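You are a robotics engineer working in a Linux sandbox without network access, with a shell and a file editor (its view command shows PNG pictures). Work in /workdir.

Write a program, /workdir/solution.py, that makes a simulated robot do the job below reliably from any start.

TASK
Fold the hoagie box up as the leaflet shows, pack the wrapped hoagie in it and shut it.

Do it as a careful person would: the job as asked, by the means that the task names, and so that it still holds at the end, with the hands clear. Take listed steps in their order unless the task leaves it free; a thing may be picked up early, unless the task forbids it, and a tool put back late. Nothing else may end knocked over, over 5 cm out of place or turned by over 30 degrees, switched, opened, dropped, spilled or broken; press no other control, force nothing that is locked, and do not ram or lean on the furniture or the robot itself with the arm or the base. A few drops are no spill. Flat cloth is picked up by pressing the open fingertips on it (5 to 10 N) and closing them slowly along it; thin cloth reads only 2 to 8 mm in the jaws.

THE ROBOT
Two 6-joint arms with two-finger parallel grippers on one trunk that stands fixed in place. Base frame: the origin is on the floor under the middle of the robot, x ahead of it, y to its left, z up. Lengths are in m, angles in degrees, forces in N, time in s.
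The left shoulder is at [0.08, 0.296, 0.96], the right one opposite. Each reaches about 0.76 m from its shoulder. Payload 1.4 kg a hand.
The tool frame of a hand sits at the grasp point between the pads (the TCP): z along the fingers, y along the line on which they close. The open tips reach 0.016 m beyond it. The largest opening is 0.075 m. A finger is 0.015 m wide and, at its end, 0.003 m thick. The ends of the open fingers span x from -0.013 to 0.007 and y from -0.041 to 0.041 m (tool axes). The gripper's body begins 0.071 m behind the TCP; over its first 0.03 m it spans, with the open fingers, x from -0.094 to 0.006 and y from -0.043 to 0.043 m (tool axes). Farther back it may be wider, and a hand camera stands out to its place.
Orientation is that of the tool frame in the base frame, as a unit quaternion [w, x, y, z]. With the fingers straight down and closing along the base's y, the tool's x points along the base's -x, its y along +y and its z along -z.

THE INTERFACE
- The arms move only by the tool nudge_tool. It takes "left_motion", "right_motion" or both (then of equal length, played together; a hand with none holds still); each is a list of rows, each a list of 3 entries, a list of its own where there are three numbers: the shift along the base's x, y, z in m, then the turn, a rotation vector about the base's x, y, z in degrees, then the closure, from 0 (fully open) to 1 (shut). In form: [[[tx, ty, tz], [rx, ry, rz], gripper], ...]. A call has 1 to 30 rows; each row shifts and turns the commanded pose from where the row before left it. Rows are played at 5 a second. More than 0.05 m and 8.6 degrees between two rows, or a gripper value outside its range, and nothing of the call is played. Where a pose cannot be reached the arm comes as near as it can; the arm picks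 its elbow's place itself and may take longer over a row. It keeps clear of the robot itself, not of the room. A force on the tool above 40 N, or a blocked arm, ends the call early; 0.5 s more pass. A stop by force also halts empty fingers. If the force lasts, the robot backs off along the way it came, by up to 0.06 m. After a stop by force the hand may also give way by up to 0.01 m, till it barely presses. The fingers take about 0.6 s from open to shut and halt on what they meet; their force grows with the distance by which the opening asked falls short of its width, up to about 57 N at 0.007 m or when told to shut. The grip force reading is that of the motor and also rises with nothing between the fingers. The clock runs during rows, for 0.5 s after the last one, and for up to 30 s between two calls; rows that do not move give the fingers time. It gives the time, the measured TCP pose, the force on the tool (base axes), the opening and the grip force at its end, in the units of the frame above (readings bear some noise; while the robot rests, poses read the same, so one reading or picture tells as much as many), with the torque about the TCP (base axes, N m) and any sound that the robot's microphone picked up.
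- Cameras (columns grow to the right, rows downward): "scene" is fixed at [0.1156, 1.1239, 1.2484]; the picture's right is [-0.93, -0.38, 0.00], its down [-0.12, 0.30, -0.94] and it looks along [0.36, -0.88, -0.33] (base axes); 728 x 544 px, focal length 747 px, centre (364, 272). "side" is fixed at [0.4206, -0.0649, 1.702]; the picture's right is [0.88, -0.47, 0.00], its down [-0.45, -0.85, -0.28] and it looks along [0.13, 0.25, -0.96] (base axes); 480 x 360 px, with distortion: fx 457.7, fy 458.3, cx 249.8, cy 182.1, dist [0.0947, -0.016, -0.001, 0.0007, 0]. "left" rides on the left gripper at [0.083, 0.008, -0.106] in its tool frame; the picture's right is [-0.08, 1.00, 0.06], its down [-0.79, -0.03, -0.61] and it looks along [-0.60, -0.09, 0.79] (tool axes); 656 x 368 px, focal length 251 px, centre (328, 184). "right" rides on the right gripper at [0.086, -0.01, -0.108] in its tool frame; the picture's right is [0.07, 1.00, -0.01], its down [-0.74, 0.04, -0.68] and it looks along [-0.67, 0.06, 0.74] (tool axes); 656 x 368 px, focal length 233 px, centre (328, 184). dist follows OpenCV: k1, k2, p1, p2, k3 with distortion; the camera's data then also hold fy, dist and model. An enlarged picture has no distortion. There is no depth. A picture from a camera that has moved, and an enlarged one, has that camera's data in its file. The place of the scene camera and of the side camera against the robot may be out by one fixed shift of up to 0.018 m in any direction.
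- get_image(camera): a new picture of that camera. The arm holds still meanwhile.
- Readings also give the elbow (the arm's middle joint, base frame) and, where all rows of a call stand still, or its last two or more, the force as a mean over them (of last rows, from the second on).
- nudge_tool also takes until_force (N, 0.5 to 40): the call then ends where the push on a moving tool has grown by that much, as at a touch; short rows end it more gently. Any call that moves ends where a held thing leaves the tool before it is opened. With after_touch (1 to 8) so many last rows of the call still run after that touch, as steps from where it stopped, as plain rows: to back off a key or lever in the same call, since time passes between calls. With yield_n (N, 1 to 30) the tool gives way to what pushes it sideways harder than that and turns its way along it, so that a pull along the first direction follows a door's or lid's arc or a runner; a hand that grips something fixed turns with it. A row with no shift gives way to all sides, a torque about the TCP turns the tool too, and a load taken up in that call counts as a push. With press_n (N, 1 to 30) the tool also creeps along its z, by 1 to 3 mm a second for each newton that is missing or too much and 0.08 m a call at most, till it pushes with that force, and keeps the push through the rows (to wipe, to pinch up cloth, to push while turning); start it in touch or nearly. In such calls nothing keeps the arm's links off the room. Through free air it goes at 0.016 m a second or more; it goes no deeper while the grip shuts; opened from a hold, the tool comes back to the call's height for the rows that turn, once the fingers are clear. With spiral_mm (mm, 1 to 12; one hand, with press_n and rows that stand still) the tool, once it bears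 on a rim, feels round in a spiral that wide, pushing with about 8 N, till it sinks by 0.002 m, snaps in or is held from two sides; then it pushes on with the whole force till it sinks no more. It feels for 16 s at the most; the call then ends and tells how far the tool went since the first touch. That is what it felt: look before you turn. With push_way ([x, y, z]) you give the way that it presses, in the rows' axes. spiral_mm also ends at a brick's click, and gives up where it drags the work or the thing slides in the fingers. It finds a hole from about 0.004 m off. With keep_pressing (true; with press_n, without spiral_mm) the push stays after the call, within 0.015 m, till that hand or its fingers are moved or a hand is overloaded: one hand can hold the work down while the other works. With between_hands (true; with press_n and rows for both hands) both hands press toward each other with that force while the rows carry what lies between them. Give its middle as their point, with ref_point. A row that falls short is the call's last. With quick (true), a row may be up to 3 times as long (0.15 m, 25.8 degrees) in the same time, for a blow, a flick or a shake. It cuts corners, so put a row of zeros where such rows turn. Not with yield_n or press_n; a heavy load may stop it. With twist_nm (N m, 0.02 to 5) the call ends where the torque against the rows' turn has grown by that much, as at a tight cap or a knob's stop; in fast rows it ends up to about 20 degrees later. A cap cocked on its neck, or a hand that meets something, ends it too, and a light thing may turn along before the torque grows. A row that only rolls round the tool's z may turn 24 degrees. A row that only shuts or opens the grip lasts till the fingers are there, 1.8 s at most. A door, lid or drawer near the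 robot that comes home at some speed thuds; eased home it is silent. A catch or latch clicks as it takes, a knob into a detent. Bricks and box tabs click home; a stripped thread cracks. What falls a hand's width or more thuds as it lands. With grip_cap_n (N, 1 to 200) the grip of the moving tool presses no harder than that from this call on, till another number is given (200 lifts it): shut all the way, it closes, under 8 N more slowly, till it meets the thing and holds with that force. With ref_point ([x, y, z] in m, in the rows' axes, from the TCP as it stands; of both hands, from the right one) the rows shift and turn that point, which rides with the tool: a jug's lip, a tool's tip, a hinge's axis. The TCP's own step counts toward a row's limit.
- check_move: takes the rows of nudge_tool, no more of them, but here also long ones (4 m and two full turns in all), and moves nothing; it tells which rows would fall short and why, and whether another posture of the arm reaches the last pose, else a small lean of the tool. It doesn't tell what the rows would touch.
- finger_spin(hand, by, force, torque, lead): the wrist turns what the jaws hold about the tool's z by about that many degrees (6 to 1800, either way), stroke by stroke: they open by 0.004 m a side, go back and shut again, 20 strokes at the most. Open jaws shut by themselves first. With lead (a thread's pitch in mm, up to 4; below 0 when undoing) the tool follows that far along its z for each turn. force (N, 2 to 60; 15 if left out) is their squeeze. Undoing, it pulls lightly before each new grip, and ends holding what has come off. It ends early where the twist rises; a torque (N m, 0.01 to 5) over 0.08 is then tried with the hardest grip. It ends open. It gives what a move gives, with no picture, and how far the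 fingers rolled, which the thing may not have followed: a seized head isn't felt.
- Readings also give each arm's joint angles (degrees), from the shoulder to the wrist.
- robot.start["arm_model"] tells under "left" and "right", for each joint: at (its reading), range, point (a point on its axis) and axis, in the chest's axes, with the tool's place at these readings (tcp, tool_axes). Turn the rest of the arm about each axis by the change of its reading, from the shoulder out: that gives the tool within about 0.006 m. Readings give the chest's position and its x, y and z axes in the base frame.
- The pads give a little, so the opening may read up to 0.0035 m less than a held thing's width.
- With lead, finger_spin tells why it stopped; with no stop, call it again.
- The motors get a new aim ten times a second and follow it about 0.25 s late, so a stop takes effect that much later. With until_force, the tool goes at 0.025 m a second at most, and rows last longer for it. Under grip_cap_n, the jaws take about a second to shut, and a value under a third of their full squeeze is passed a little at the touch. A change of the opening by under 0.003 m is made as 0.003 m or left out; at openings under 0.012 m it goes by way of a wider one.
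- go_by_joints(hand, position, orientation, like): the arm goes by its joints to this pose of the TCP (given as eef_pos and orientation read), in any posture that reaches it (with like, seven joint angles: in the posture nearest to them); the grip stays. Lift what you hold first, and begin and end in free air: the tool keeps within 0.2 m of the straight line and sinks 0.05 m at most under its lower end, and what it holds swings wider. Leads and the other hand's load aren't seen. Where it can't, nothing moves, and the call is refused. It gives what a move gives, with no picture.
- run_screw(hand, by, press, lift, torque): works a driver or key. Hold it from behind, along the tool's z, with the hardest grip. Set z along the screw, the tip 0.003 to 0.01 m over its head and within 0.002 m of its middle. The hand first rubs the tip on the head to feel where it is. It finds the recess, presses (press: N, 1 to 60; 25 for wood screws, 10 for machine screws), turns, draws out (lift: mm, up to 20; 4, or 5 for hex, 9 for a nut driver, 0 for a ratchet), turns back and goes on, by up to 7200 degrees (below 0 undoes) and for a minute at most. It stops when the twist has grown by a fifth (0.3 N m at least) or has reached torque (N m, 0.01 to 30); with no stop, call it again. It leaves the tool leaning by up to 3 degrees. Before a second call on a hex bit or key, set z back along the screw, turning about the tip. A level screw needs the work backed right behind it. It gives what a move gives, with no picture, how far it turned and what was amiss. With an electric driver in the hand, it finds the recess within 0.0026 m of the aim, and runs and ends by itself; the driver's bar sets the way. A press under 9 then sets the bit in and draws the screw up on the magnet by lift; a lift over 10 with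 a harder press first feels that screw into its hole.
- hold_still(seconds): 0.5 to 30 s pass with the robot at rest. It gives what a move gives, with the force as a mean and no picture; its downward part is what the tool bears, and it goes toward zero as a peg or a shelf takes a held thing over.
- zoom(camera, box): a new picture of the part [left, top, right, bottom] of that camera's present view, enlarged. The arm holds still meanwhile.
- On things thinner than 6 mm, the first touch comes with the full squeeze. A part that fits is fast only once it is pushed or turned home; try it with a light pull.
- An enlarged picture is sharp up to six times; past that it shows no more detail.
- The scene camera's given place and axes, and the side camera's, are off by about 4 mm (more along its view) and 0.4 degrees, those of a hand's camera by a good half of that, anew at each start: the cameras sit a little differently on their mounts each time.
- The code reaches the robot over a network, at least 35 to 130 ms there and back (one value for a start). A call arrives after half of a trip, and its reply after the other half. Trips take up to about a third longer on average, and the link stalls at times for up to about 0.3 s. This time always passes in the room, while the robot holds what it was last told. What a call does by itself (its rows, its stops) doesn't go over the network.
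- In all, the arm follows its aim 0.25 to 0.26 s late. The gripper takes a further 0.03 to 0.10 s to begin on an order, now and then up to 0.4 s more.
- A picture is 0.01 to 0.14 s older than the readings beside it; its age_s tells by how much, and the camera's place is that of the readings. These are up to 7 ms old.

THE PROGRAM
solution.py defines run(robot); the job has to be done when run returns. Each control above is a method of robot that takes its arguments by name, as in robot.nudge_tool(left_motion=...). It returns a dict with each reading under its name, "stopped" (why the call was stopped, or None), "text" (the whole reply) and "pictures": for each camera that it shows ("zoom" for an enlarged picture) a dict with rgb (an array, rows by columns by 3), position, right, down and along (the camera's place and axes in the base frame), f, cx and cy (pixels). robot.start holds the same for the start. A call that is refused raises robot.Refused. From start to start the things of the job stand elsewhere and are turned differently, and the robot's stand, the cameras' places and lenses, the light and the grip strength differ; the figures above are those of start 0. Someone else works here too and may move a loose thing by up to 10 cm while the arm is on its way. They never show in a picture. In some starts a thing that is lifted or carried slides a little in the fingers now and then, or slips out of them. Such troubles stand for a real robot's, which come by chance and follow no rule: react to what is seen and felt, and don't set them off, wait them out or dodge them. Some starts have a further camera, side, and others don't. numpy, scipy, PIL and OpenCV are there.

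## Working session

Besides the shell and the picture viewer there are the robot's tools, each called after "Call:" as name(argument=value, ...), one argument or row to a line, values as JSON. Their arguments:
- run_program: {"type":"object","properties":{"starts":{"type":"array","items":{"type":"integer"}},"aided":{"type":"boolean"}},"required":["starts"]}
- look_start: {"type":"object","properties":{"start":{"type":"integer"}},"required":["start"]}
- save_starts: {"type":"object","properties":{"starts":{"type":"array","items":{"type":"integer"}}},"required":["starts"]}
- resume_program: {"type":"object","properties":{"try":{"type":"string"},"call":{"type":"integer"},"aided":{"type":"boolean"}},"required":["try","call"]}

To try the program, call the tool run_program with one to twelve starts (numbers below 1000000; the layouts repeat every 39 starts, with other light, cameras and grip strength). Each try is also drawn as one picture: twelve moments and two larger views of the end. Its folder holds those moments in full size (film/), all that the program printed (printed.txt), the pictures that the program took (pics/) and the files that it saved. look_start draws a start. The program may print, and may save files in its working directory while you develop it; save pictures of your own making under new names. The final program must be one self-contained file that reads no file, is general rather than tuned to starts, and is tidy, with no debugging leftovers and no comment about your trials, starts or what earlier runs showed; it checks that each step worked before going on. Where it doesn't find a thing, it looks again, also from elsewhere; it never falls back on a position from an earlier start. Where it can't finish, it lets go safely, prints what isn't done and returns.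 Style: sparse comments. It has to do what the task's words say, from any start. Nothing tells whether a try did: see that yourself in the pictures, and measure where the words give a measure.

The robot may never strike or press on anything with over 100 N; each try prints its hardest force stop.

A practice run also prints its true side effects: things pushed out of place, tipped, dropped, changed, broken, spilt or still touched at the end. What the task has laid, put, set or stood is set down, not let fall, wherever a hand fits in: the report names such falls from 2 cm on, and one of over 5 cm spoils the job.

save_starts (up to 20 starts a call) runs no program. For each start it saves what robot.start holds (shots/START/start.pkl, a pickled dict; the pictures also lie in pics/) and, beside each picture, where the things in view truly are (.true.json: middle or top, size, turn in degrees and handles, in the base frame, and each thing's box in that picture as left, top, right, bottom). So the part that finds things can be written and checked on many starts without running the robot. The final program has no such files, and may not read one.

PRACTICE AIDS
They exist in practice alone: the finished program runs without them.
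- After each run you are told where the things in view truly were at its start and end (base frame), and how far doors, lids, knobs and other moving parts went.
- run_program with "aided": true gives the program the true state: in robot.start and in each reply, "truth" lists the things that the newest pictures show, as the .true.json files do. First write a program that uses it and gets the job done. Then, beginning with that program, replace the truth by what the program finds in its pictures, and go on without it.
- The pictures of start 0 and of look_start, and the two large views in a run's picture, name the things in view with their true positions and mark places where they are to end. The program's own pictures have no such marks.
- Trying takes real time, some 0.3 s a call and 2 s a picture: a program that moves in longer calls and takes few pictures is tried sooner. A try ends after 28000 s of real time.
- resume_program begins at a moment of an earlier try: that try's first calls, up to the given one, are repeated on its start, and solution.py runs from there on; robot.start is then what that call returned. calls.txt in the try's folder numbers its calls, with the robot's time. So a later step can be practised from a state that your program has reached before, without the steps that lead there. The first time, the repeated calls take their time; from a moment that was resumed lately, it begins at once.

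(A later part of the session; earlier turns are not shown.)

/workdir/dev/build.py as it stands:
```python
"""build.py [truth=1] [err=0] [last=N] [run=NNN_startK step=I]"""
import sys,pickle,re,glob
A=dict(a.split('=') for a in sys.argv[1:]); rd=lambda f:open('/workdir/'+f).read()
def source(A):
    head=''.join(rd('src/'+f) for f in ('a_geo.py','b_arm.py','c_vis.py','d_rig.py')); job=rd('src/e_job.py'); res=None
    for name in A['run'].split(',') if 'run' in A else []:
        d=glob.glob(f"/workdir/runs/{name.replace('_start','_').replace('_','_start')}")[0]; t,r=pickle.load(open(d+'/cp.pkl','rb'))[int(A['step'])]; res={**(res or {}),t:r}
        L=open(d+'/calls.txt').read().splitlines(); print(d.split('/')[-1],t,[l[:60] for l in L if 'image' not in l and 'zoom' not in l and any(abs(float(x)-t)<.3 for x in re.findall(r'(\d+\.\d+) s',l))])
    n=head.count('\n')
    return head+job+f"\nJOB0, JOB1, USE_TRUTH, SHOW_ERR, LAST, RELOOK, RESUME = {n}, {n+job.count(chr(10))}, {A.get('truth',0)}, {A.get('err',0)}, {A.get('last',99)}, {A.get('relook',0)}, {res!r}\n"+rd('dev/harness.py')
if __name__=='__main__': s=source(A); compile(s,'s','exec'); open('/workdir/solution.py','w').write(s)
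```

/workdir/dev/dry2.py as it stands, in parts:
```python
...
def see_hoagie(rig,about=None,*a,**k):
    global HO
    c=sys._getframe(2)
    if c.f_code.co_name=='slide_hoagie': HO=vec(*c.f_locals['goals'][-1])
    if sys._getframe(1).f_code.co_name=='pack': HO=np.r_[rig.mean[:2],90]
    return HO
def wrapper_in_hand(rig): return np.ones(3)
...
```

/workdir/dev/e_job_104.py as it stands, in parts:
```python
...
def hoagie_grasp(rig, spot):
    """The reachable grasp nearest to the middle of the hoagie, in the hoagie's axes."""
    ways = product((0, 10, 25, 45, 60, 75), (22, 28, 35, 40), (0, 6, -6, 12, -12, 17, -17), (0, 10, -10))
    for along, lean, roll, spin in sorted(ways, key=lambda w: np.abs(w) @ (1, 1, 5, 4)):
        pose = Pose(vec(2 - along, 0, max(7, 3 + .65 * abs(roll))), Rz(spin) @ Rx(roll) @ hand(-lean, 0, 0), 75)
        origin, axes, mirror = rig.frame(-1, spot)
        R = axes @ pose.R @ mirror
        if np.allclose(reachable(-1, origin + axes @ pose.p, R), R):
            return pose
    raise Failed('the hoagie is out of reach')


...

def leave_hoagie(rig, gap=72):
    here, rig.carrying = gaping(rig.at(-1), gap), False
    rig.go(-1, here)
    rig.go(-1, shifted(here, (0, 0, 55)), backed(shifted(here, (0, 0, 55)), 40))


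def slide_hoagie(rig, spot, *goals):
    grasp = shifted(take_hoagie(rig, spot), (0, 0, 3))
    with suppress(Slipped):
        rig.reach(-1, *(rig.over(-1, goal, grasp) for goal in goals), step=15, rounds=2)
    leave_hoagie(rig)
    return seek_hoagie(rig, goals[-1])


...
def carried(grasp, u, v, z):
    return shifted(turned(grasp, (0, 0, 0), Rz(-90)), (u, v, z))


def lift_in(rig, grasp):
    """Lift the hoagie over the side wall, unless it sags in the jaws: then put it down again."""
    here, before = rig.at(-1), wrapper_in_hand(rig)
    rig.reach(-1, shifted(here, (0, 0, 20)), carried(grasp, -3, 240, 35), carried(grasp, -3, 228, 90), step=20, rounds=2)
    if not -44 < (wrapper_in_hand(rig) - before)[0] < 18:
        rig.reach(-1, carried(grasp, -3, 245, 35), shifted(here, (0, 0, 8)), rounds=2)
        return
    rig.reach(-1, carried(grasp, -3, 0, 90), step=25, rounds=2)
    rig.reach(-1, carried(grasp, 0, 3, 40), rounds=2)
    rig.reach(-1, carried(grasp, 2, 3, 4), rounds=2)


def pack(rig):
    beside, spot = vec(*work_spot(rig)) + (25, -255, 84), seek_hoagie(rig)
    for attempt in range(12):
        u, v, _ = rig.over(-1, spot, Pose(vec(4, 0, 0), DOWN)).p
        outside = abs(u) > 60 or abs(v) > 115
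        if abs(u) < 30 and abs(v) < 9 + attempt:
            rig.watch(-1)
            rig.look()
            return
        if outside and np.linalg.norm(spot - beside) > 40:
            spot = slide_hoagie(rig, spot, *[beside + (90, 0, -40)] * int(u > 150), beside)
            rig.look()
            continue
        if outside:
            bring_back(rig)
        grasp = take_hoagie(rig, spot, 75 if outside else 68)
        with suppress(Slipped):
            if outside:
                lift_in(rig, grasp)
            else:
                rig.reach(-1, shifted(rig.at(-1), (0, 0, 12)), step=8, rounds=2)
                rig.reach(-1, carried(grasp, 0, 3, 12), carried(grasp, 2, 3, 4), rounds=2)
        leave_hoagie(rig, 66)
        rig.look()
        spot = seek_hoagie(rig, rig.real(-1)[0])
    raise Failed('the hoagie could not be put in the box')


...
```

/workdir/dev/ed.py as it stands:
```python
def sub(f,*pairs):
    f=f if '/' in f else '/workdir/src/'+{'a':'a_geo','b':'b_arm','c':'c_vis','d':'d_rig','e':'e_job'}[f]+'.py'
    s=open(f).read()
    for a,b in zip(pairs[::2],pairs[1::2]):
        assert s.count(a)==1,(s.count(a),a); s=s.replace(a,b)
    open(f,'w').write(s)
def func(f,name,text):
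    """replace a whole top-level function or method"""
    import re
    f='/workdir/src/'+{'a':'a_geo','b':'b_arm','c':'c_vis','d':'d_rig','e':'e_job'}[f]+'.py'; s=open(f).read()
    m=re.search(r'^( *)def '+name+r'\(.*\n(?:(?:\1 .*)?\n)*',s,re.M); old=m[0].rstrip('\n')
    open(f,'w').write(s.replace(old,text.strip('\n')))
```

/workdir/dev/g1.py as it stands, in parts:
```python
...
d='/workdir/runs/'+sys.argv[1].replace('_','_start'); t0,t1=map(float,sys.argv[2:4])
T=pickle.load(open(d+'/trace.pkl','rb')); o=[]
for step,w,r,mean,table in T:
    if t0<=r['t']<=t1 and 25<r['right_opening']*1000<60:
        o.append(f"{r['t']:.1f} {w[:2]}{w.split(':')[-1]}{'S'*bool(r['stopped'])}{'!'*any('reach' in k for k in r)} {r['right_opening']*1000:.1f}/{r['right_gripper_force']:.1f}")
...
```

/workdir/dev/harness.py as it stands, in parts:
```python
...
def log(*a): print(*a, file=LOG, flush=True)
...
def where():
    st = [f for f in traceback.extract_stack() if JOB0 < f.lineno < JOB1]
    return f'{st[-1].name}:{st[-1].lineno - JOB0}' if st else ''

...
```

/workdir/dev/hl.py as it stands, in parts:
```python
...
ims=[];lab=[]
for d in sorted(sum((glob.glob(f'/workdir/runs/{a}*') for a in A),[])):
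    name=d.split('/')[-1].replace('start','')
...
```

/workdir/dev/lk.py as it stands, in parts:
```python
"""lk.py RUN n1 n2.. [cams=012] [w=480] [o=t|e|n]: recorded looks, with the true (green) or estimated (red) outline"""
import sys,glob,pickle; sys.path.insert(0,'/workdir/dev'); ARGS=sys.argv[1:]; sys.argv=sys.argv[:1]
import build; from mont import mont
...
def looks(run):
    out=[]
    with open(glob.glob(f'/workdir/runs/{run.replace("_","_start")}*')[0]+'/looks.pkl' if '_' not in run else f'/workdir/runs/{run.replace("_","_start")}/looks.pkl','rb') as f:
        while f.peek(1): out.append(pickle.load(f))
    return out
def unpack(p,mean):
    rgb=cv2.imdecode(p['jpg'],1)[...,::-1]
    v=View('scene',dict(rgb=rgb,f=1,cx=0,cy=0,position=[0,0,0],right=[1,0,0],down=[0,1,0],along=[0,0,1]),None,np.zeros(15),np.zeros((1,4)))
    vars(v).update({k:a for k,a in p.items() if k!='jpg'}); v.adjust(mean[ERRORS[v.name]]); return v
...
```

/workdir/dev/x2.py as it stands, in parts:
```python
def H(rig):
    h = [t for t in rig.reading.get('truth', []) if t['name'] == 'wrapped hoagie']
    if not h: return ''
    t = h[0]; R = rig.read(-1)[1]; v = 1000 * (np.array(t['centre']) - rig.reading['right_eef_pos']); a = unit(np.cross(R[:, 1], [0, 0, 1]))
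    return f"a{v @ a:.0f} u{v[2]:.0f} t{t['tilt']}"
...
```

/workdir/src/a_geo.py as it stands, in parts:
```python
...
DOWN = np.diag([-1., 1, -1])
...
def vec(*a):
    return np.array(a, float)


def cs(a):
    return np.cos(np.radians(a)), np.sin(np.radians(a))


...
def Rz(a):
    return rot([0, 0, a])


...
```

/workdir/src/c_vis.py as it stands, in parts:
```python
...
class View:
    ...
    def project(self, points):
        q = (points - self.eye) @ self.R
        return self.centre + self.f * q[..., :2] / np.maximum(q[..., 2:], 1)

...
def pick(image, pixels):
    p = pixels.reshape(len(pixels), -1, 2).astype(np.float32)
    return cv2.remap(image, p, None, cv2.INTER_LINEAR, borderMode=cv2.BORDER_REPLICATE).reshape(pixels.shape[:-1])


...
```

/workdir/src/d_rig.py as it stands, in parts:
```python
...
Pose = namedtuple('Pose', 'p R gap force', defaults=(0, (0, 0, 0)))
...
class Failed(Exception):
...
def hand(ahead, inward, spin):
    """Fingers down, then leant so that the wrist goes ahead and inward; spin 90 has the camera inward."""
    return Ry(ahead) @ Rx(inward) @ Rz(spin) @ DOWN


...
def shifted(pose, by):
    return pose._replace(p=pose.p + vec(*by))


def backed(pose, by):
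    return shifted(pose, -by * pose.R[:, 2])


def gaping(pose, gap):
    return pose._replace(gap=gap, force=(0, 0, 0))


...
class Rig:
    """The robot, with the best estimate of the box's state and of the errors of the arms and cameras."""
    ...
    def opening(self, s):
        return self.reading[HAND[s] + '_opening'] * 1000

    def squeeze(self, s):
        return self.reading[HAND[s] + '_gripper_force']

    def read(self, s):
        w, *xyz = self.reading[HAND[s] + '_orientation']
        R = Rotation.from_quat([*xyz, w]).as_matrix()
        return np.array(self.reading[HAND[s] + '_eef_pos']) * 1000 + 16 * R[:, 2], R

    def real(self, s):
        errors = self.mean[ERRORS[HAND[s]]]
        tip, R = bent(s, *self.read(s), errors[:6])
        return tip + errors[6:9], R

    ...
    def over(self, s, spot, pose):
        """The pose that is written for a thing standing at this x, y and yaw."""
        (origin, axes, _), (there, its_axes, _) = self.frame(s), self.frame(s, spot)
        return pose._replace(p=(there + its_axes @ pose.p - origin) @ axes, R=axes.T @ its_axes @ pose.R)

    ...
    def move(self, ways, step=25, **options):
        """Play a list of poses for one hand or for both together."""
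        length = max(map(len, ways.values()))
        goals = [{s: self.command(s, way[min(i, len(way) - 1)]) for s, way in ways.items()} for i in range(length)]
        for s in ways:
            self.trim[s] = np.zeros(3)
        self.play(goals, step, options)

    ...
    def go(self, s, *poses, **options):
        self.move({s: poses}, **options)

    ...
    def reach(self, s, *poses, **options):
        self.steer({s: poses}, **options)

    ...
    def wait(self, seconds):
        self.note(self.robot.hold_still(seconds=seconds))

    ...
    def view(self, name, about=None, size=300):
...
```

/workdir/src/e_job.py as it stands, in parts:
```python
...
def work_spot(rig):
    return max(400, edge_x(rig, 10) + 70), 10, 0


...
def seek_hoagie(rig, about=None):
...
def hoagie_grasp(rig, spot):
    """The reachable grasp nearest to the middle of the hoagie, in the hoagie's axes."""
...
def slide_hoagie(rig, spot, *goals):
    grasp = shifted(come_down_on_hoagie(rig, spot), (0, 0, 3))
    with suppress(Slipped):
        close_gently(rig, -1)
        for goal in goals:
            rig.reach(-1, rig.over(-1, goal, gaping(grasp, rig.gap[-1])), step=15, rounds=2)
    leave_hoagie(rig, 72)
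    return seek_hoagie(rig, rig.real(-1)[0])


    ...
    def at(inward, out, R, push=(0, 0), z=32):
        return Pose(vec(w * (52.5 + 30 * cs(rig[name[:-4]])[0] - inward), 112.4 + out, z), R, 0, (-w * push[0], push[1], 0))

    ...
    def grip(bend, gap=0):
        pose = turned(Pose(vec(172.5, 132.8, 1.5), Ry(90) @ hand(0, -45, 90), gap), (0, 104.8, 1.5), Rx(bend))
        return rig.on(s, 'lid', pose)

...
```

View /workdir/view/m.png

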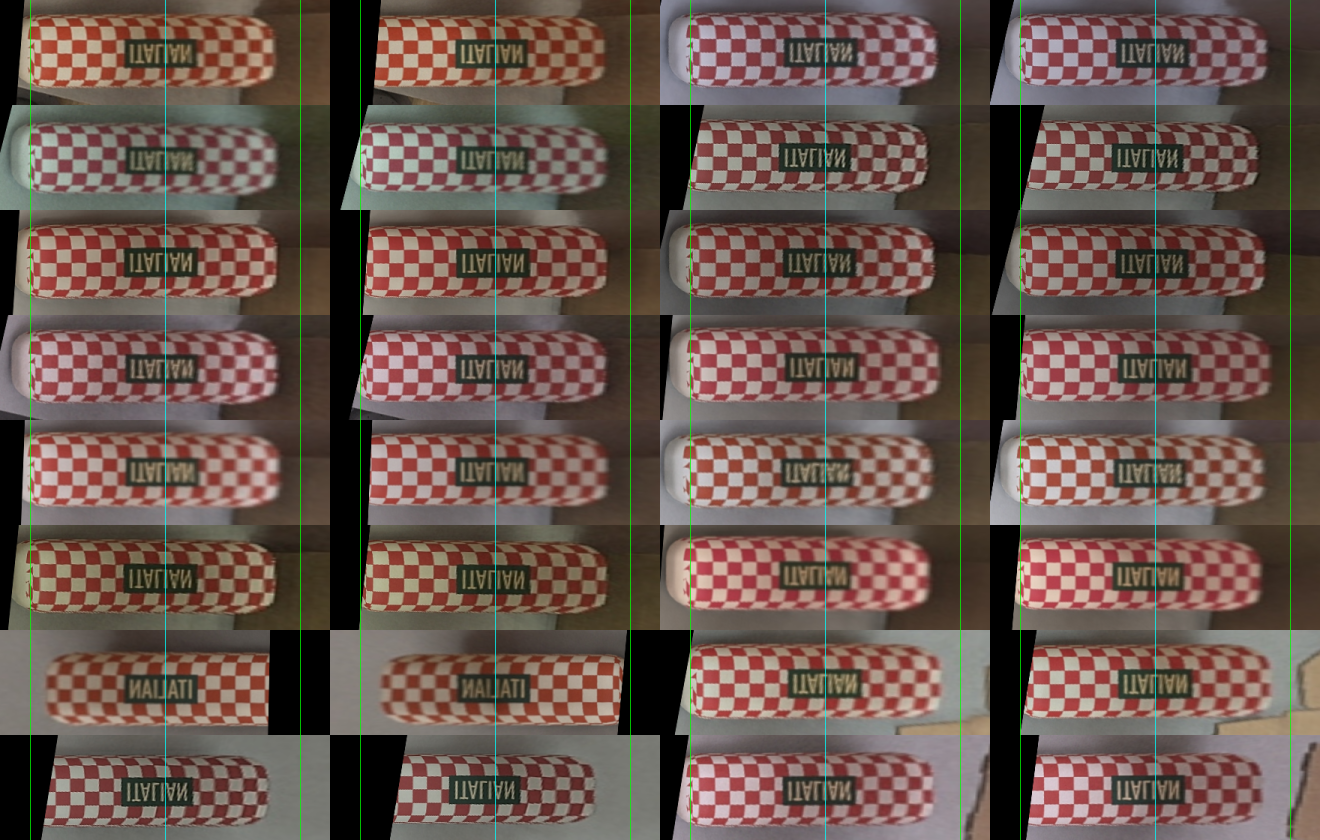

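```bash
cd /workdir && grep -n "def pick" -A6 src/*.py && cat >> src/c_vis.py <<'E'


def centre_on_label(view, spot, top):
    """The dark label on top of the wrapper tells the hoagie's middle better than its outline does."""
    grid = np.stack(np.meshgrid(np.arange(-52, 53), np.arange(-16, 17), top), -1)[:, :, 0] @ Rz(spot[2]).T + vec(*spot[:2], 0)
    bright = np.log(pick(view.rgb[..., 0].astype(np.float32), view.project(grid)) + 6)
    dark = cv2.erode(bright, np.ones((5, 5))) < np.percentile(bright, 75) - .75
    share = cv2.blur(dark.astype(np.float32), (51, 23), borderType=cv2.BORDER_CONSTANT)
    return vec(*grid[16, share.max(0).argmax(), :2], spot[2]) if share.max() > .5 else spot
E
cat > dev/hl2.py <<'E'
import sys; A=sys.argv[1:]; sys.argv=sys.argv[:1]; sys.path.insert(0,'/workdir/dev')
from lk import *
rows=[]; errs=[]; miss=0
for d in sorted(sum((glob.glob(f'/workdir/runs/{a}*') for a in A),[])):
    name=d.split('/')[-1].replace('start',''); T=pickle.load(open(d+'/trace.pkl','rb'))
    L=[r for r in looks(name) if r['kind']=='hoagie' and r['truth'] is not None and r['est'] is not None]
    def h(r): return ([t for t in r.get('truth',[]) if t['name']=='wrapped hoagie']+[None])[0]
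    for i in range(3,len(T)-2):
        a,b=T[i][2],T[i+1][2]
        if not (h(a) and h(b) and T[i][1][:4] in('take','perf') and T[i+1][1][:4] in ('lift','perf') and .035<a['right_opening']<.052 and b['right_eef_pos'][2]>a['right_eef_pos'][2]+.03 and b['right_opening']<.052 and a['right_eef_pos'][1]<-.15): continue
        g=Rig.__new__(Rig); g.mean,g.table,g.gap=T[i][3],T[i][4],{1:0,-1:0}; found=None
        for j in range(i,max(i-9,0),-1):
            g.reading=T[j][2]; tip=g.read(-1)[0]
            c=[r for r in L for p in r['views'] if p['name']=='right' and np.linalg.norm(p['carrier'][0]-tip)<.01]
            if c: found=c[-1]; break
        if not found: continue
        v=[unpack(p,found['mean']) for p in found['views'] if p['name']=='right'][0]; e=found['est']; s=centre_on_label(v,e,found['z']+22); ax=vec(*cs(e[2]%180))
        if s is e: miss+=1; print('no label',name); continue
        errs.append([(s[:2]-found['truth'][:2])@ax,(e[:2]-found['truth'][:2])@ax])
        g.reading=a; tip,R=g.real(-1); pad=tip-R[:,2]*(g.table+22-tip[2])/-R[2,2]
        c=T[i+2][2] if h(T[i+2][2]) else b; sign=1
        rows.append(((pad[:2]-s[:2])@ax,f"{name} {b['right_gripper_force']:.0f}N t{h(c)['tilt']}"))
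rows.sort(); print(' | '.join(f'{k:.0f}: {s[4:]}' for k,s in rows)); errs=np.array(errs); print(errs.mean(0).round(1).tolist(),errs.std(0).round(1).tolist(),errs.min(0),errs.max(0),miss)
E
time python dev/hl2.py 090 091 093 100 104 106 107
```

```text
src/c_vis.py:63:def pick(image, pixels):
src/c_vis.py-64-    p = pixels.reshape(len(pixels), -1, 2).astype(np.float32)
src/c_vis.py-65-    return cv2.remap(image, p, None, cv2.INTER_LINEAR, borderMode=cv2.BORDER_REPLICATE).reshape(pixels.shape[:-1])
src/c_vis.py-66-
src/c_vis.py-67-
src/c_vis.py-68-class Edges:
src/c_vis.py-69-    """The marks on the outlines of the panels that a view should show."""
no label 100_190
no label 100_190
no label 100_190
-67: 188 5N t5 | -14: 18 8N t9 | -13: 218 3N t48 | -12: 224 4N t56 | -12: 216 3N t46 | -12: 197 3N t44 | -12: 224 2N t66 | -12: 218 3N t48 | -12: 218 4N t43 | -12: 218 4N t43 | -12: 218 0N t0 | -12: 197 4N t25 | -12: 224 3N t49 | -12: 197 4N t43 | -12: 224 5N t47 | -12: 224 3N t45 | -12: 188 3N t10 | -11: 210 3N t30 | -11: 61 6N t1 | -11: 224 3N t50 | -11: 224 5N t13 | -11: 224 3N t45 | -11: 218 5N t42 | -11: 224 4N t44 | -11: 224 3N t47 | -11: 197 2N t39 | -11: 224 2N t48 | -11: 189 5N t3 | -11: 218 5N t42 | -11: 218 4N t44 | -11: 197 3N t29 | -10: 218 4N t51 | -10: 192 6N t2 | -10: 224 3N t49 | -10: 224 3N t57 | -10: 218 4N t4 | -9: 188 3N t7 | -9: 210 2N t46 | -9: 189 8N t0 | -9: 199 5N t3 | -9: 81 5N t39 | -8: 216 4N t61 | -8: 207 3N t53 | -8: 207 5N t0 | -8: 183 8N t0 | -8: 213 4N t63 | -8: 221 3N t4 | -7: 0 6N t1 | -7: 207 4N t51 | -7: 217 0N t0 | -7: 217 0N t0 | -7: 47 5N t5 | -7: 207 2N t56 | -7: 85 6N t1 | -7: 190 2N t22 | -6: 193 6N t2 | -6: 217 3N t6 | -6: 81 10N t0 | -6: 57 8N t5 | -5: 30 6N t1 | -5: 84 7N t1 | -5: 69 4N t1 | -5: 23 5N t2 | -5: 83 6N t1 | -5: 184 6N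 t1 | -4: 26 6N t1 | -4: 176 6N t1 | -4: 54 5N t1 | -4: 213 7N t1 | -4: 81 7N t0 | -3: 95 4N t5 | -3: 79 7N t1 | -3: 203 6N t1 | -3: 92 6N t1 | -2: 187 4N t9 | -2: 87 4N t54 | -2: 94 8N t8 | -2: 51 7N t4 | -2: 12 5N t1 | -2: 188 2N t24 | -2: 190 2N t62 | -2: 188 2N t9 | -2: 89 4N t14 | -2: 180 7N t1 | -1: 190 0N t0 | -1: 77 8N t7 | -1: 188 5N t1 | -1: 195 3N t7 | -0: 183 5N t1 | 0: 87 5N t4 | 0: 188 3N t7 | 0: 190 2N t1 | 1: 89 6N t1 | 1: 181 0N t34 | 1: 187 4N t1 | 1: 190 2N t6 | 1: 88 4N t10 | 2: 183 7N t1 | 2: 190 3N t63 | 2: 190 3N t65 | 2: 181 2N t16 | 2: 183 2N t17 | 3: 188 5N t20 | 3: 190 2N t5 | 4: 210 2N t7 | 4: 213 8N t18 | 4: 213 4N t13 | 4: 190 3N t68 | 5: 91 9N t8 | 5: 213 6N t8 | 5: 213 3N t43 | 6: 216 5N t1 | 7: 203 2N t5 | 8: 203 2N t8 | 9: 183 6N t19 | 9: 213 3N t11 | 12: 188 6N t20 | 13: 190 0N t0 | 14: 213 6N t23 | 15: 190 0N t0 | 16: 203 4N t53 | 18: 190 0N t0 | 25: 203 3N t44
[-4.8, -5.5] [4.1, 5.6] [-20 -15] [5 16] 3
real	0m10.288s
user	0m4.603s
sys	0m1.451s
```

```bash
cd /workdir && python - <<'E'
t=open('dev/hl2.py').read()
t=t.replace("        g.reading=a;","        if not -9<errs[-1][0]<2 or '_87' in name: print(name,[i for i,r in enumerate(looks(name)) if r['kind']=='hoagie' and r['est'] is not None and np.allclose(r['est'],e)],np.round(errs[-1]),np.round(1000*np.array(h(a)['centre'])),found['truth'][:2])\n        g.reading=a;").replace("rows.sort(); print(' | '.join(f'{k:.0f}: {s[4:]}' for k,s in rows)); ","")
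open('/tmp/hl3.py','w').write(t)
E
python /tmp/hl3.py 090 091 093 100 104 106 107
```

```text
093_87 [61] [-9 -7] [407 -226 756] [414 -235]
093_87 [64] [-9 -5] [404 -226 756] [411 -234]
no label 100_190
100_190 [114] [-16 -14] [404 -219 767] [406 -224]
100_190 [124] [-9 16] [409 -250 767] [411 -254]
100_190 [135] [-14 -7] [418 -222 767] [425 -227]
no label 100_190
100_190 [161] [-16 -10] [406 -220 767] [410 -225]
no label 100_190
100_190 [188] [-16 -9] [396 -222 767] [399 -226]
100_190 [204] [-17 -8] [420 -234 767] [426 -238]
100_190 [208] [-14 6] [399 -245 767] [402 -249]
100_190 [214] [-16 -8] [393 -238 767] [396 -243]
100_190 [218] [-15 7] [400 -254 767] [402 -258]
100_190 [232] [-16 -11] [397 -222 767] [402 -226]
100_190 [236] [-20 -11] [394 -224 766] [396 -228]
104_213 [67] [-9 -2] [429 -258 766] [432 -254]
104_213 [71] [-10 3] [426 -269 766] [432 -264]
104_216 [70] [-10 0] [395 -245 754] [387 -247]
106_188 [20] [5 2] [395 -100 765] [390 -107]
106_203 [20] [-9 -7] [469 -271 757] [478 -270]
[-4.8, -5.5] [4.1, 5.6] [-20 -15] [5 16] 3
```

```bash
cd /workdir && cp src/e_job.py dev/e_job_105.py && cp src/d_rig.py dev/d_rig_105.py && diff dev/d_rig_104.py src/d_rig.py; python - <<'E'
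import ast
def F(p):
    t=open(p).read(); m=ast.parse(t)
    return {getattr(n,'name',None) or ast.unparse(n.targets[0]):ast.get_source_segment(t,n) for n in m.body}
a,b=F('/workdir/dev/e_job_104.py'),F('/workdir/src/e_job.py')
print([k for k in a if a[k]!=b.get(k)],[k for k in b if k not in a])
for k in ('clear_the_way','take_front','bring_back','let_go','carried'): print(a[k] if k!='take_front' else a[k][-700:]) if a[k]!=b.get(k) else 0
E
cat dev/ed.py
```

```text
54c54
<         self.table, self.edge, self.flat, self.carrying, self.heard = self.mean[2], None, True, False, ''
---
>         self.table, self.edge, self.flat, self.carrying, self.heard = self.mean[2], None, True, (), ''
176c176
<         if self.carrying and self.squeeze(-1) < .8:
---
>         if any(self.squeeze(s) < .8 for s in self.carrying):
['seek_hoagie', 'hoagie_grasp', 'take_hoagie', 'leave_hoagie', 'slide_hoagie', 'take_front', 'bring_back', 'wrapper_in_hand', 'carried', 'lift_in', 'pack', 'STEPS', 'let_go'] ['packing_spot', 'close_gently', 'come_down_on_hoagie', 'carry_box', 'END_GRASP', 'move_box', 'by_the_ends', 'lower_load']
: p, 'z': .9 * p, 'front': a - p}), 0, 0, -n)
                    for p, a, n in stages), step=12)
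    rig.look({'front': (87, 5), 'back': (None, 6)})
    (R, t), here = rig.panel(s, 'front'), rig.at(s)
    rig.holder, rig.hold = s, Pose((here.p - t) @ R, R.T @ here.R)
    spot = work_spot(rig)
    if (abs(rig.mean[SPOT] - spot) > (15, 20, 5)).any():
        lifted = shifted(holding(rig, s, 0), (0, 0, 3))
        rig.go(s, lifted)
        rig.reach(s, rig.over(s, spot, lifted), step=15)
        rig.go(s, rig.over(s, spot, holding(rig, s)), step=10)
        rig.look({**moved_to(spot), 'front': (88, 4)})
    else:
        rig.go(s, holding(rig, s), step=10)
        rig.look({'front': (88, 4)})
def bring_back(rig):
    if (abs(rig.mean[SPOT] - work_spot(rig)) > (35, 45, 12)).any():
        rig.watch(1, -1)
        take_front(rig, 1)
        leave_front(rig)
def let_go(rig):
    """Put down what is held and draw both hands away."""
    if rig.carrying:
        here, rig.carrying = rig.at(-1), False
        rig.go(-1, shifted(here, (0, 0, 14 - here.p[2])), step=8)
    rig.holder, opened = 0, {s: gaping(rig.at(s), min(rig.opening(s) + 28, 75)) for s in HAND}
    rig.move({s: [pose] * 3 for s, pose in opened.items()}, grip_cap_n=200)
    for s in sorted(HAND, key=lambda s: -opened[s].p[2]):
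        rig.go(s, backed(opened[s], 60), shifted(backed(opened[s], 60), (0, 50, 40)))
        rig.watch(s)
def carried(grasp, u, v, z):
    return shifted(turned(grasp, (0, 0, 0), Rz(-90)), (u, v, z))
def sub(f,*pairs):
    f=f if '/' in f else '/workdir/src/'+{'a':'a_geo','b':'b_arm','c':'c_vis','d':'d_rig','e':'e_job'}[f]+'.py'
    s=open(f).read()
    for a,b in zip(pairs[::2],pairs[1::2]):
        assert s.count(a)==1,(s.count(a),a); s=s.replace(a,b)
    open(f,'w').write(s)
def func(f,name,text):
    """replace a whole top-level function or method"""
    import re
    f='/workdir/src/'+{'a':'a_geo','b':'b_arm','c':'c_vis','d':'d_rig','e':'e_job'}[f]+'.py'; s=open(f).read()
    m=re.search(r'^( *)def '+name+r'\(.*\n(?:(?:\1 .*)?\n)*',s,re.M); old=m[0].rstrip('\n')
    open(f,'w').write(s.replace(old,text.strip('\n')))
```

```bash
cd /workdir && cp dev/e_job_104.py src/e_job.py && cp dev/d_rig_104.py src/d_rig.py && python - <<'E'
import sys; sys.path.insert(0,'dev')
from ed import *
sub('d',"if self.carrying and self.squeeze(-1) < .8:","if self.carrying and self.opening(-1) < 30:")
sub('e',"vec(2 - along, 0,","vec(5 - along, 0,")
func('e','take_hoagie','''
def close_gently(rig, firm):
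    """The hoagie dents at about 7 N. The jaws settle a little above or below their cap, so a slack hold is taken anew."""
    for attempt in range(3):
        if attempt:
            rig.grip(-1, 64)
        rig.grip(-1, 0, grip_cap_n=6 if firm else 5)
        rig.wait(1)
        if rig.squeeze(-1) > (4.5 if firm else 2.5):
            break
    rig.carrying = 30 < rig.opening(-1) < 60


def take_hoagie(rig, spot, gap=75, ahead=None):
    """Come down on the hoagie, looking on the way, and grasp it; for a lift, so far ahead of its label.
    Gives the grasp, in the hoagie's axes."""
    for _ in range(7):
        rig.go(-1, rig.over(-1, spot, shifted(hoagie_grasp(rig, spot), (-25, 0, 88))))
        spot, before = seek_hoagie(rig, spot), spot
        if np.linalg.norm(spot - before) > 15:
            continue
        middle, grasp = spot, shifted(gaping(hoagie_grasp(rig, spot), gap), (ahead or 0, 0, 0))
        if ahead is not None:
            rig.go(-1, rig.over(-1, spot, Pose(vec(25, 0, 85), DOWN, gap)))
            middle = centre_on_label(rig.view('right'), spot, rig.table + 45)
        rig.reach(-1, rig.over(-1, middle, shifted(grasp, (0, 0, 55))), step=20)
        spot, before = seek_hoagie(rig, spot), spot
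        if np.linalg.norm(spot - before) < 15:
            rig.reach(-1, rig.over(-1, middle, grasp), rounds=2, limit=10)
            close_gently(rig, ahead is not None)
            if rig.carrying:
                return gaping(grasp, 0)
            leave_hoagie(rig, gap)
    raise Failed('the hoagie could not be grasped')
''')
func('e','leave_hoagie','''
def leave_hoagie(rig, gap=72):
    here, rig.carrying = gaping(rig.at(-1), gap), False
    rig.go(-1, here, here)
    rig.go(-1, shifted(here, (0, 0, 55)), backed(shifted(here, (0, 0, 55)), 40), grip_cap_n=200)
''')
sub('e',"    return seek_hoagie(rig, goals[-1])","    return seek_hoagie(rig, rig.real(-1)[0])")
func('e','wrapper_in_hand','''
def wrapper_end(rig):
    """The row of the right camera's picture in which the near end of the held hoagie lies."""
    red = rig.view('right').red
    rows = np.nonzero(red[:250, 220:440] > np.median(red) + .4)[0]
    return np.percentile(np.r_[0, rows], 5)
''')
func('e','lift_in','''
def lift_in(rig, grasp):
    """Lift the hoagie over the side wall. If it tips in the jaws, put it back and tell how to shift the grasp."""
    here, before = rig.at(-1), wrapper_end(rig)
    rig.reach(-1, shifted(here, (0, 0, 20)), carried(grasp, -3, 240, 35), carried(grasp, -3, 228, 90), step=20, rounds=2)
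    change = wrapper_end(rig) - before
    if not -44 < change < 18:
        rig.reach(-1, carried(grasp, -3, 245, 35), shifted(here, (0, 0, 8)), rounds=2)
        return 6 * np.sign(change)
    rig.reach(-1, carried(grasp, -3, 0, 90), step=25, rounds=2)
    rig.reach(-1, carried(grasp, 0, 0, 40), rounds=2)
    rig.reach(-1, carried(grasp, 2, 0, 4), rounds=2)
    return 0
''')
sub('e',"    beside, spot = vec(*work_spot(rig)) + (25, -255, 84), seek_hoagie(rig)","    beside, spot, ahead = vec(*work_spot(rig)) + (25, -255, 84), seek_hoagie(rig), 0",
"take_hoagie(rig, spot, 75 if outside else 68)","take_hoagie(rig, spot, 75 if outside else 68, ahead)",
"                lift_in(rig, grasp)","                ahead += lift_in(rig, grasp)",
"""    rig.move({s: [pose] * 3 for s, pose in opened.items()}, grip_cap_n=200)
""","""    rig.move({s: [pose] * 3 for s, pose in opened.items()})
""","shifted(backed(opened[s], 60), (0, 50, 40)))","shifted(backed(opened[s], 60), (0, 50, 40)), grip_cap_n=200)")
E
sed -n '/^def seek_hoagie/,/^def hoagie_grasp/p' src/e_job.py; sed -n '/^def pack/,/^# ---/p' src/e_job.py; cat dev/dry2.py | head -70; cat dev/sum.py
```

```text
def seek_hoagie(rig, about=None):
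    spot = None if about is None else see_hoagie(rig, about)
    for x, y in ((480, -190), (430, -300), (480, -100), (330, -250)):
        if spot is None:
            rig.go(-1, rig.over(-1, (x, y, 10), Pose((0, 0, 170), hand(-20, 0, 0), 75)))
            spot = see_hoagie(rig, (x + 120, y + 60))
    if spot is None:
        raise Failed('the hoagie was not found')
    return spot


def hoagie_grasp(rig, spot):
def pack(rig):
    beside, spot, ahead = vec(*work_spot(rig)) + (25, -255, 84), seek_hoagie(rig), 0
    for attempt in range(12):
        u, v, _ = rig.over(-1, spot, Pose(vec(4, 0, 0), DOWN)).p
        outside = abs(u) > 60 or abs(v) > 115
        if abs(u) < 30 and abs(v) < 9 + attempt:
            rig.watch(-1)
            rig.look()
            return
        if outside and np.linalg.norm(spot - beside) > 40:
            spot = slide_hoagie(rig, spot, *[beside + (90, 0, -40)] * int(u > 150), beside)
            rig.look()
            continue
        if outside:
            bring_back(rig)
        grasp = take_hoagie(rig, spot, 75 if outside else 68, ahead)
        with suppress(Slipped):
            if outside:
                ahead += lift_in(rig, grasp)
            else:
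                rig.reach(-1, shifted(rig.at(-1), (0, 0, 12)), step=8, rounds=2)
                rig.reach(-1, carried(grasp, 0, 3, 12), carried(grasp, 2, 3, 4), rounds=2)
        leave_hoagie(rig, 66)
        rig.look()
        spot = seek_hoagie(rig, rig.real(-1)[0])
    raise Failed('the hoagie could not be put in the box')


# ---------------------------------------------------------------- the lid
"""dry2.py layouts...: runs the job on a make-believe robot, reports bent orientations and near collisions"""
import sys,os,pickle,traceback; sys.path.insert(0,'/workdir/dev'); os.chdir('/tmp'); args=sys.argv[1:]; sys.argv=sys.argv[:1]
import model as M, numpy as np, build
from scipy.spatial import cKDTree
exec(compile(build.source({}),'s','exec')); LAY=pickle.load(open('/workdir/dev/layouts.pkl','rb')); _loaded=loaded; W={}
def warn(k,v):
    k=(D['step'],where(),k)
    if k not in W or v<W[k][0]: W[k]=(v,n)
def loaded(s,tip,R,f):
    p,Q=_loaded(s,tip,R,f); a=np.linalg.norm(rotvec(reachable(s,p,Q)@Q.T))
    if a>3: warn('LR'[s<0]+' loadbend',-a)
    return tip,R
_cmd=Rig.command
def command(self,s,pose):
    o=_cmd(self,s,pose); _,ax,m=self.frame(s); a=np.linalg.norm(rotvec(o[1]@(ax@pose.R@m).T))
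    if a>5 and D['step']: warn('LR'[s<0]+' bend',-a)
    return o
Rig.command=command
class Fake:
    def __init__(s): s.P={1:(vec(300,200,980),DOWN),-1:(vec(300,-150,980),DOWN)}; s.g={1:0,-1:0}; s.t=0; s.start=dict(s.rd(),pictures={'scene':None})
    def rd(s):
        r={'t':s.t,'stopped':None,'heard':'click' if 'lock_side' in where() else None}
        for k,h in HAND.items():
            q=Rotation.from_matrix(s.P[k][1]).as_quat(); r.update({h+'_eef_pos':s.P[k][0]/1000,h+'_orientation':[q[3],*q[:3]],h+'_opening':max(.075*(1-s.g[k]),.045 if 'hoagie' in where() or 'pack' in where() else .002),h+'_gripper_force':5,h+'_contact_force':[0,0,0]})
        return r
    def hold_still(s,seconds): s.t+=seconds; return s.rd()
    def nudge_tool(s,left_motion=None,right_motion=None,**kw):
        ms={k:m for k,m in ((1,left_motion),(-1,right_motion)) if m}; s.t+=.6; N=len(left_motion or right_motion)
        for i in range(N):
            s.t+=.2
            for k,m in ms.items():
                d,a,g=m[i]; assert np.linalg.norm(d)<=.05 and np.linalg.norm(a)<=8.6
                s.P[k]=(s.P[k][0]+1000*np.array(d),rot(a)@s.P[k][1]); s.g[k]=g
            if (N-1-i)%2: continue
            H={k:M.hand(p+16*R[:,2],R,s.g[k]) for k,(p,R) in s.P.items()}; fr=panel_frames(rig.mean[:N_BOX]); T={({'L':'Lid'}.get(nm,nm)):(R,t) for nm,R,t in zip(['base']+SHORT[6:],*fr)}
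            for k in ms:
                c='LR'[k<0]; p,R=s.P[k]; q=M.ik(k,p+16*R[:,2],R)
                if not q['pts']: warn(c+' REACH',515-q['L']); continue
                if abs(q['j'][4])>70: warn(c+' j5',-abs(q['j'][4]))
                if q['j'][2]>168: warn(c+' j3',-q['j'][2])
                A=M.arm(q['pts'],20); d=(np.hypot(np.maximum(A[:,0]-150,0),np.maximum(abs(A[:,2]-867)-26,0))-A[:,3]).min()
                if d<15: warn(c+' arm/stand',d)
                for part,P in H[k].items():
                    P=P[::4]; d=np.hypot(np.maximum(P[:,0]-150,0),np.maximum(abs(P[:,2]-867)-26,0)).min()
                    if d<15: warn(f'{c} {part}/stand',d)
                    Q=P if part[0]!='f' else P[np.linalg.norm(P-p,axis=1)>50]
                    if Q[:,2].min()-rig.table<5: warn(f'{c} {part}/table',Q[:,2].min()-rig.table)
                    if part[0]!='f':
                        for pn in ('Lid','T','lw','rw','F','B','lo','ro','li','ri'):
                            d=M.pdist(P,pn,T).min()
                            if d<4: warn(f'{c} {part}/{pn}',d)
            a,b=[np.vstack(list(H[k].values())) for k in H]; d=cKDTree(a[::4]).query(b[::9],distance_upper_bound=30)[0].min()
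            if d<18: warn('hands',d)
        return s.rd()
def look(self,expected={},*a,**k):
    self.match=1
    for k,(v,_) in {'z':(0,0),'roll':(0,0),'pitch':(0,0),**dict(expected)}.items():
        if v is not None: self.mean[IX[k]]=v+self.table*(k=='z')
Rig.look=look
def find_blank(rig): rig.mean[[0,1,2,5]]=LAY[n][1]; rig.table=rig.mean[2]
def find_edge(rig): rig.edge=LAY[n][0]
def see_hoagie(rig,about=None,*a,**k):
    global HO
    c=sys._getframe(2)
    if c.f_code.co_name=='slide_hoagie': HO=vec(*c.f_locals['goals'][-1])
    if sys._getframe(1).f_code.co_name=='pack': HO=np.r_[rig.mean[:2],90]
    return HO
def wrapper_in_hand(rig): return np.ones(3)
for n in map(int,args):
    f=Fake(); rig=Rig(f); HO=LAY[n][2][[0,1,3]]
"""sum.py RUNPREFIX.. : result line and notable lines"""
import sys,glob,re
for d in sorted(d for a in sys.argv[1:] for d in glob.glob(f'/workdir/runs/{a}*/log.txt')):
    L=open(d).read().splitlines(); step=''; o=[]
    for l in L[:-1]:
        if l[0]=='[': step=l.split()[0]
        if re.search('RAISE|SHORT|STOP',l) and 'left the' not in l or re.search('HEARD',l) and 'click' not in l: o.append(step+l.strip()[:70])
    print(d.split('/')[-2],L[-1][:300],f"looks {sum('#' in l for l in L)}",' | '.join(o)[:600])
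```

```bash
cd /workdir && python - <<'E'
import sys; sys.path.insert(0,'dev')
from ed import *
func('e','seek_hoagie','''
def seek_hoagie(rig, about=None):
    spot = None if about is None else see_hoagie(rig, about)
    for x, y, yaw in (480, -200, 10), (430, -300, 10), (480, -100, 10) if rig.flat else (rig['x'] - 40, -140, 80), (330, -250, 10):
        if spot is None:
            rig.go(-1, rig.over(-1, (x, y, yaw), Pose((0, 0, 170), hand(-20, 0, 0), 75)))
            spot = see_hoagie(rig, vec(x, y) + 130 * vec(*cs(yaw + 15)))
    if spot is None:
        raise Failed('the hoagie was not found')
    return spot
''')
sub('/workdir/dev/dry2.py',"def wrapper_in_hand(rig): return np.ones(3)","def wrapper_end(rig): return 1\ndef centre_on_label(v,s,t): return s\nRig.view=lambda *a:None","'hoagie' in where() or 'pack' in where()","any(k in where() for k in ('hoagie','pack','gently','lift_in'))")
E
Q=1 python dev/dry2.py 8; S=10 python dev/dry2.py 29 35; python dev/build.py truth=0 err=1
```

```text
Traceback (most recent call last):
  File "/workdir/dev/dry2.py", line 73, in <module>
    for i,(name,*a) in enumerate(STEPS): D['step']=i; perform(rig,*a)
                                                      ~~~~~~~^^^^^^^^
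  File "s", line 1673, in perform
  File "s", line 1417, in pack
Failed: the hoagie could not be put in the box
Traceback (most recent call last):
  File "/workdir/dev/dry2.py", line 73, in <module>
    for i,(name,*a) in enumerate(STEPS): D['step']=i; perform(rig,*a)
                                                      ~~~~~~~^^^^^^^^
  File "s", line 1673, in perform
  File "s", line 1417, in pack
Failed: the hoagie could not be put in the box
```

```bash
cd /workdir && python - <<'E'
import sys; sys.path.insert(0,'dev')
from ed import *
sub('/workdir/dev/dry2.py',"if sys._getframe(1).f_code.co_name=='pack':","if c.f_code.co_name=='pack' and about is not None:")
E
Q=1 python dev/dry2.py 8; S=10 python dev/dry2.py 29 35; python dev/build.py truth=0 err=1; python -c "
used=[47,51,54,57,61,68,69,77,79,81,83,84,85,87,88,89,91,92,94,95,175,176,180,181,183,184,187,188,189,190,192,193,195,197,199,203,207,210,213,216,217,218,221,224,230]
print(sorted(set(range(39))-{u%39 for u in used}))"
```

```text
8 time 459
29 time 455
35 time 453
[]
```

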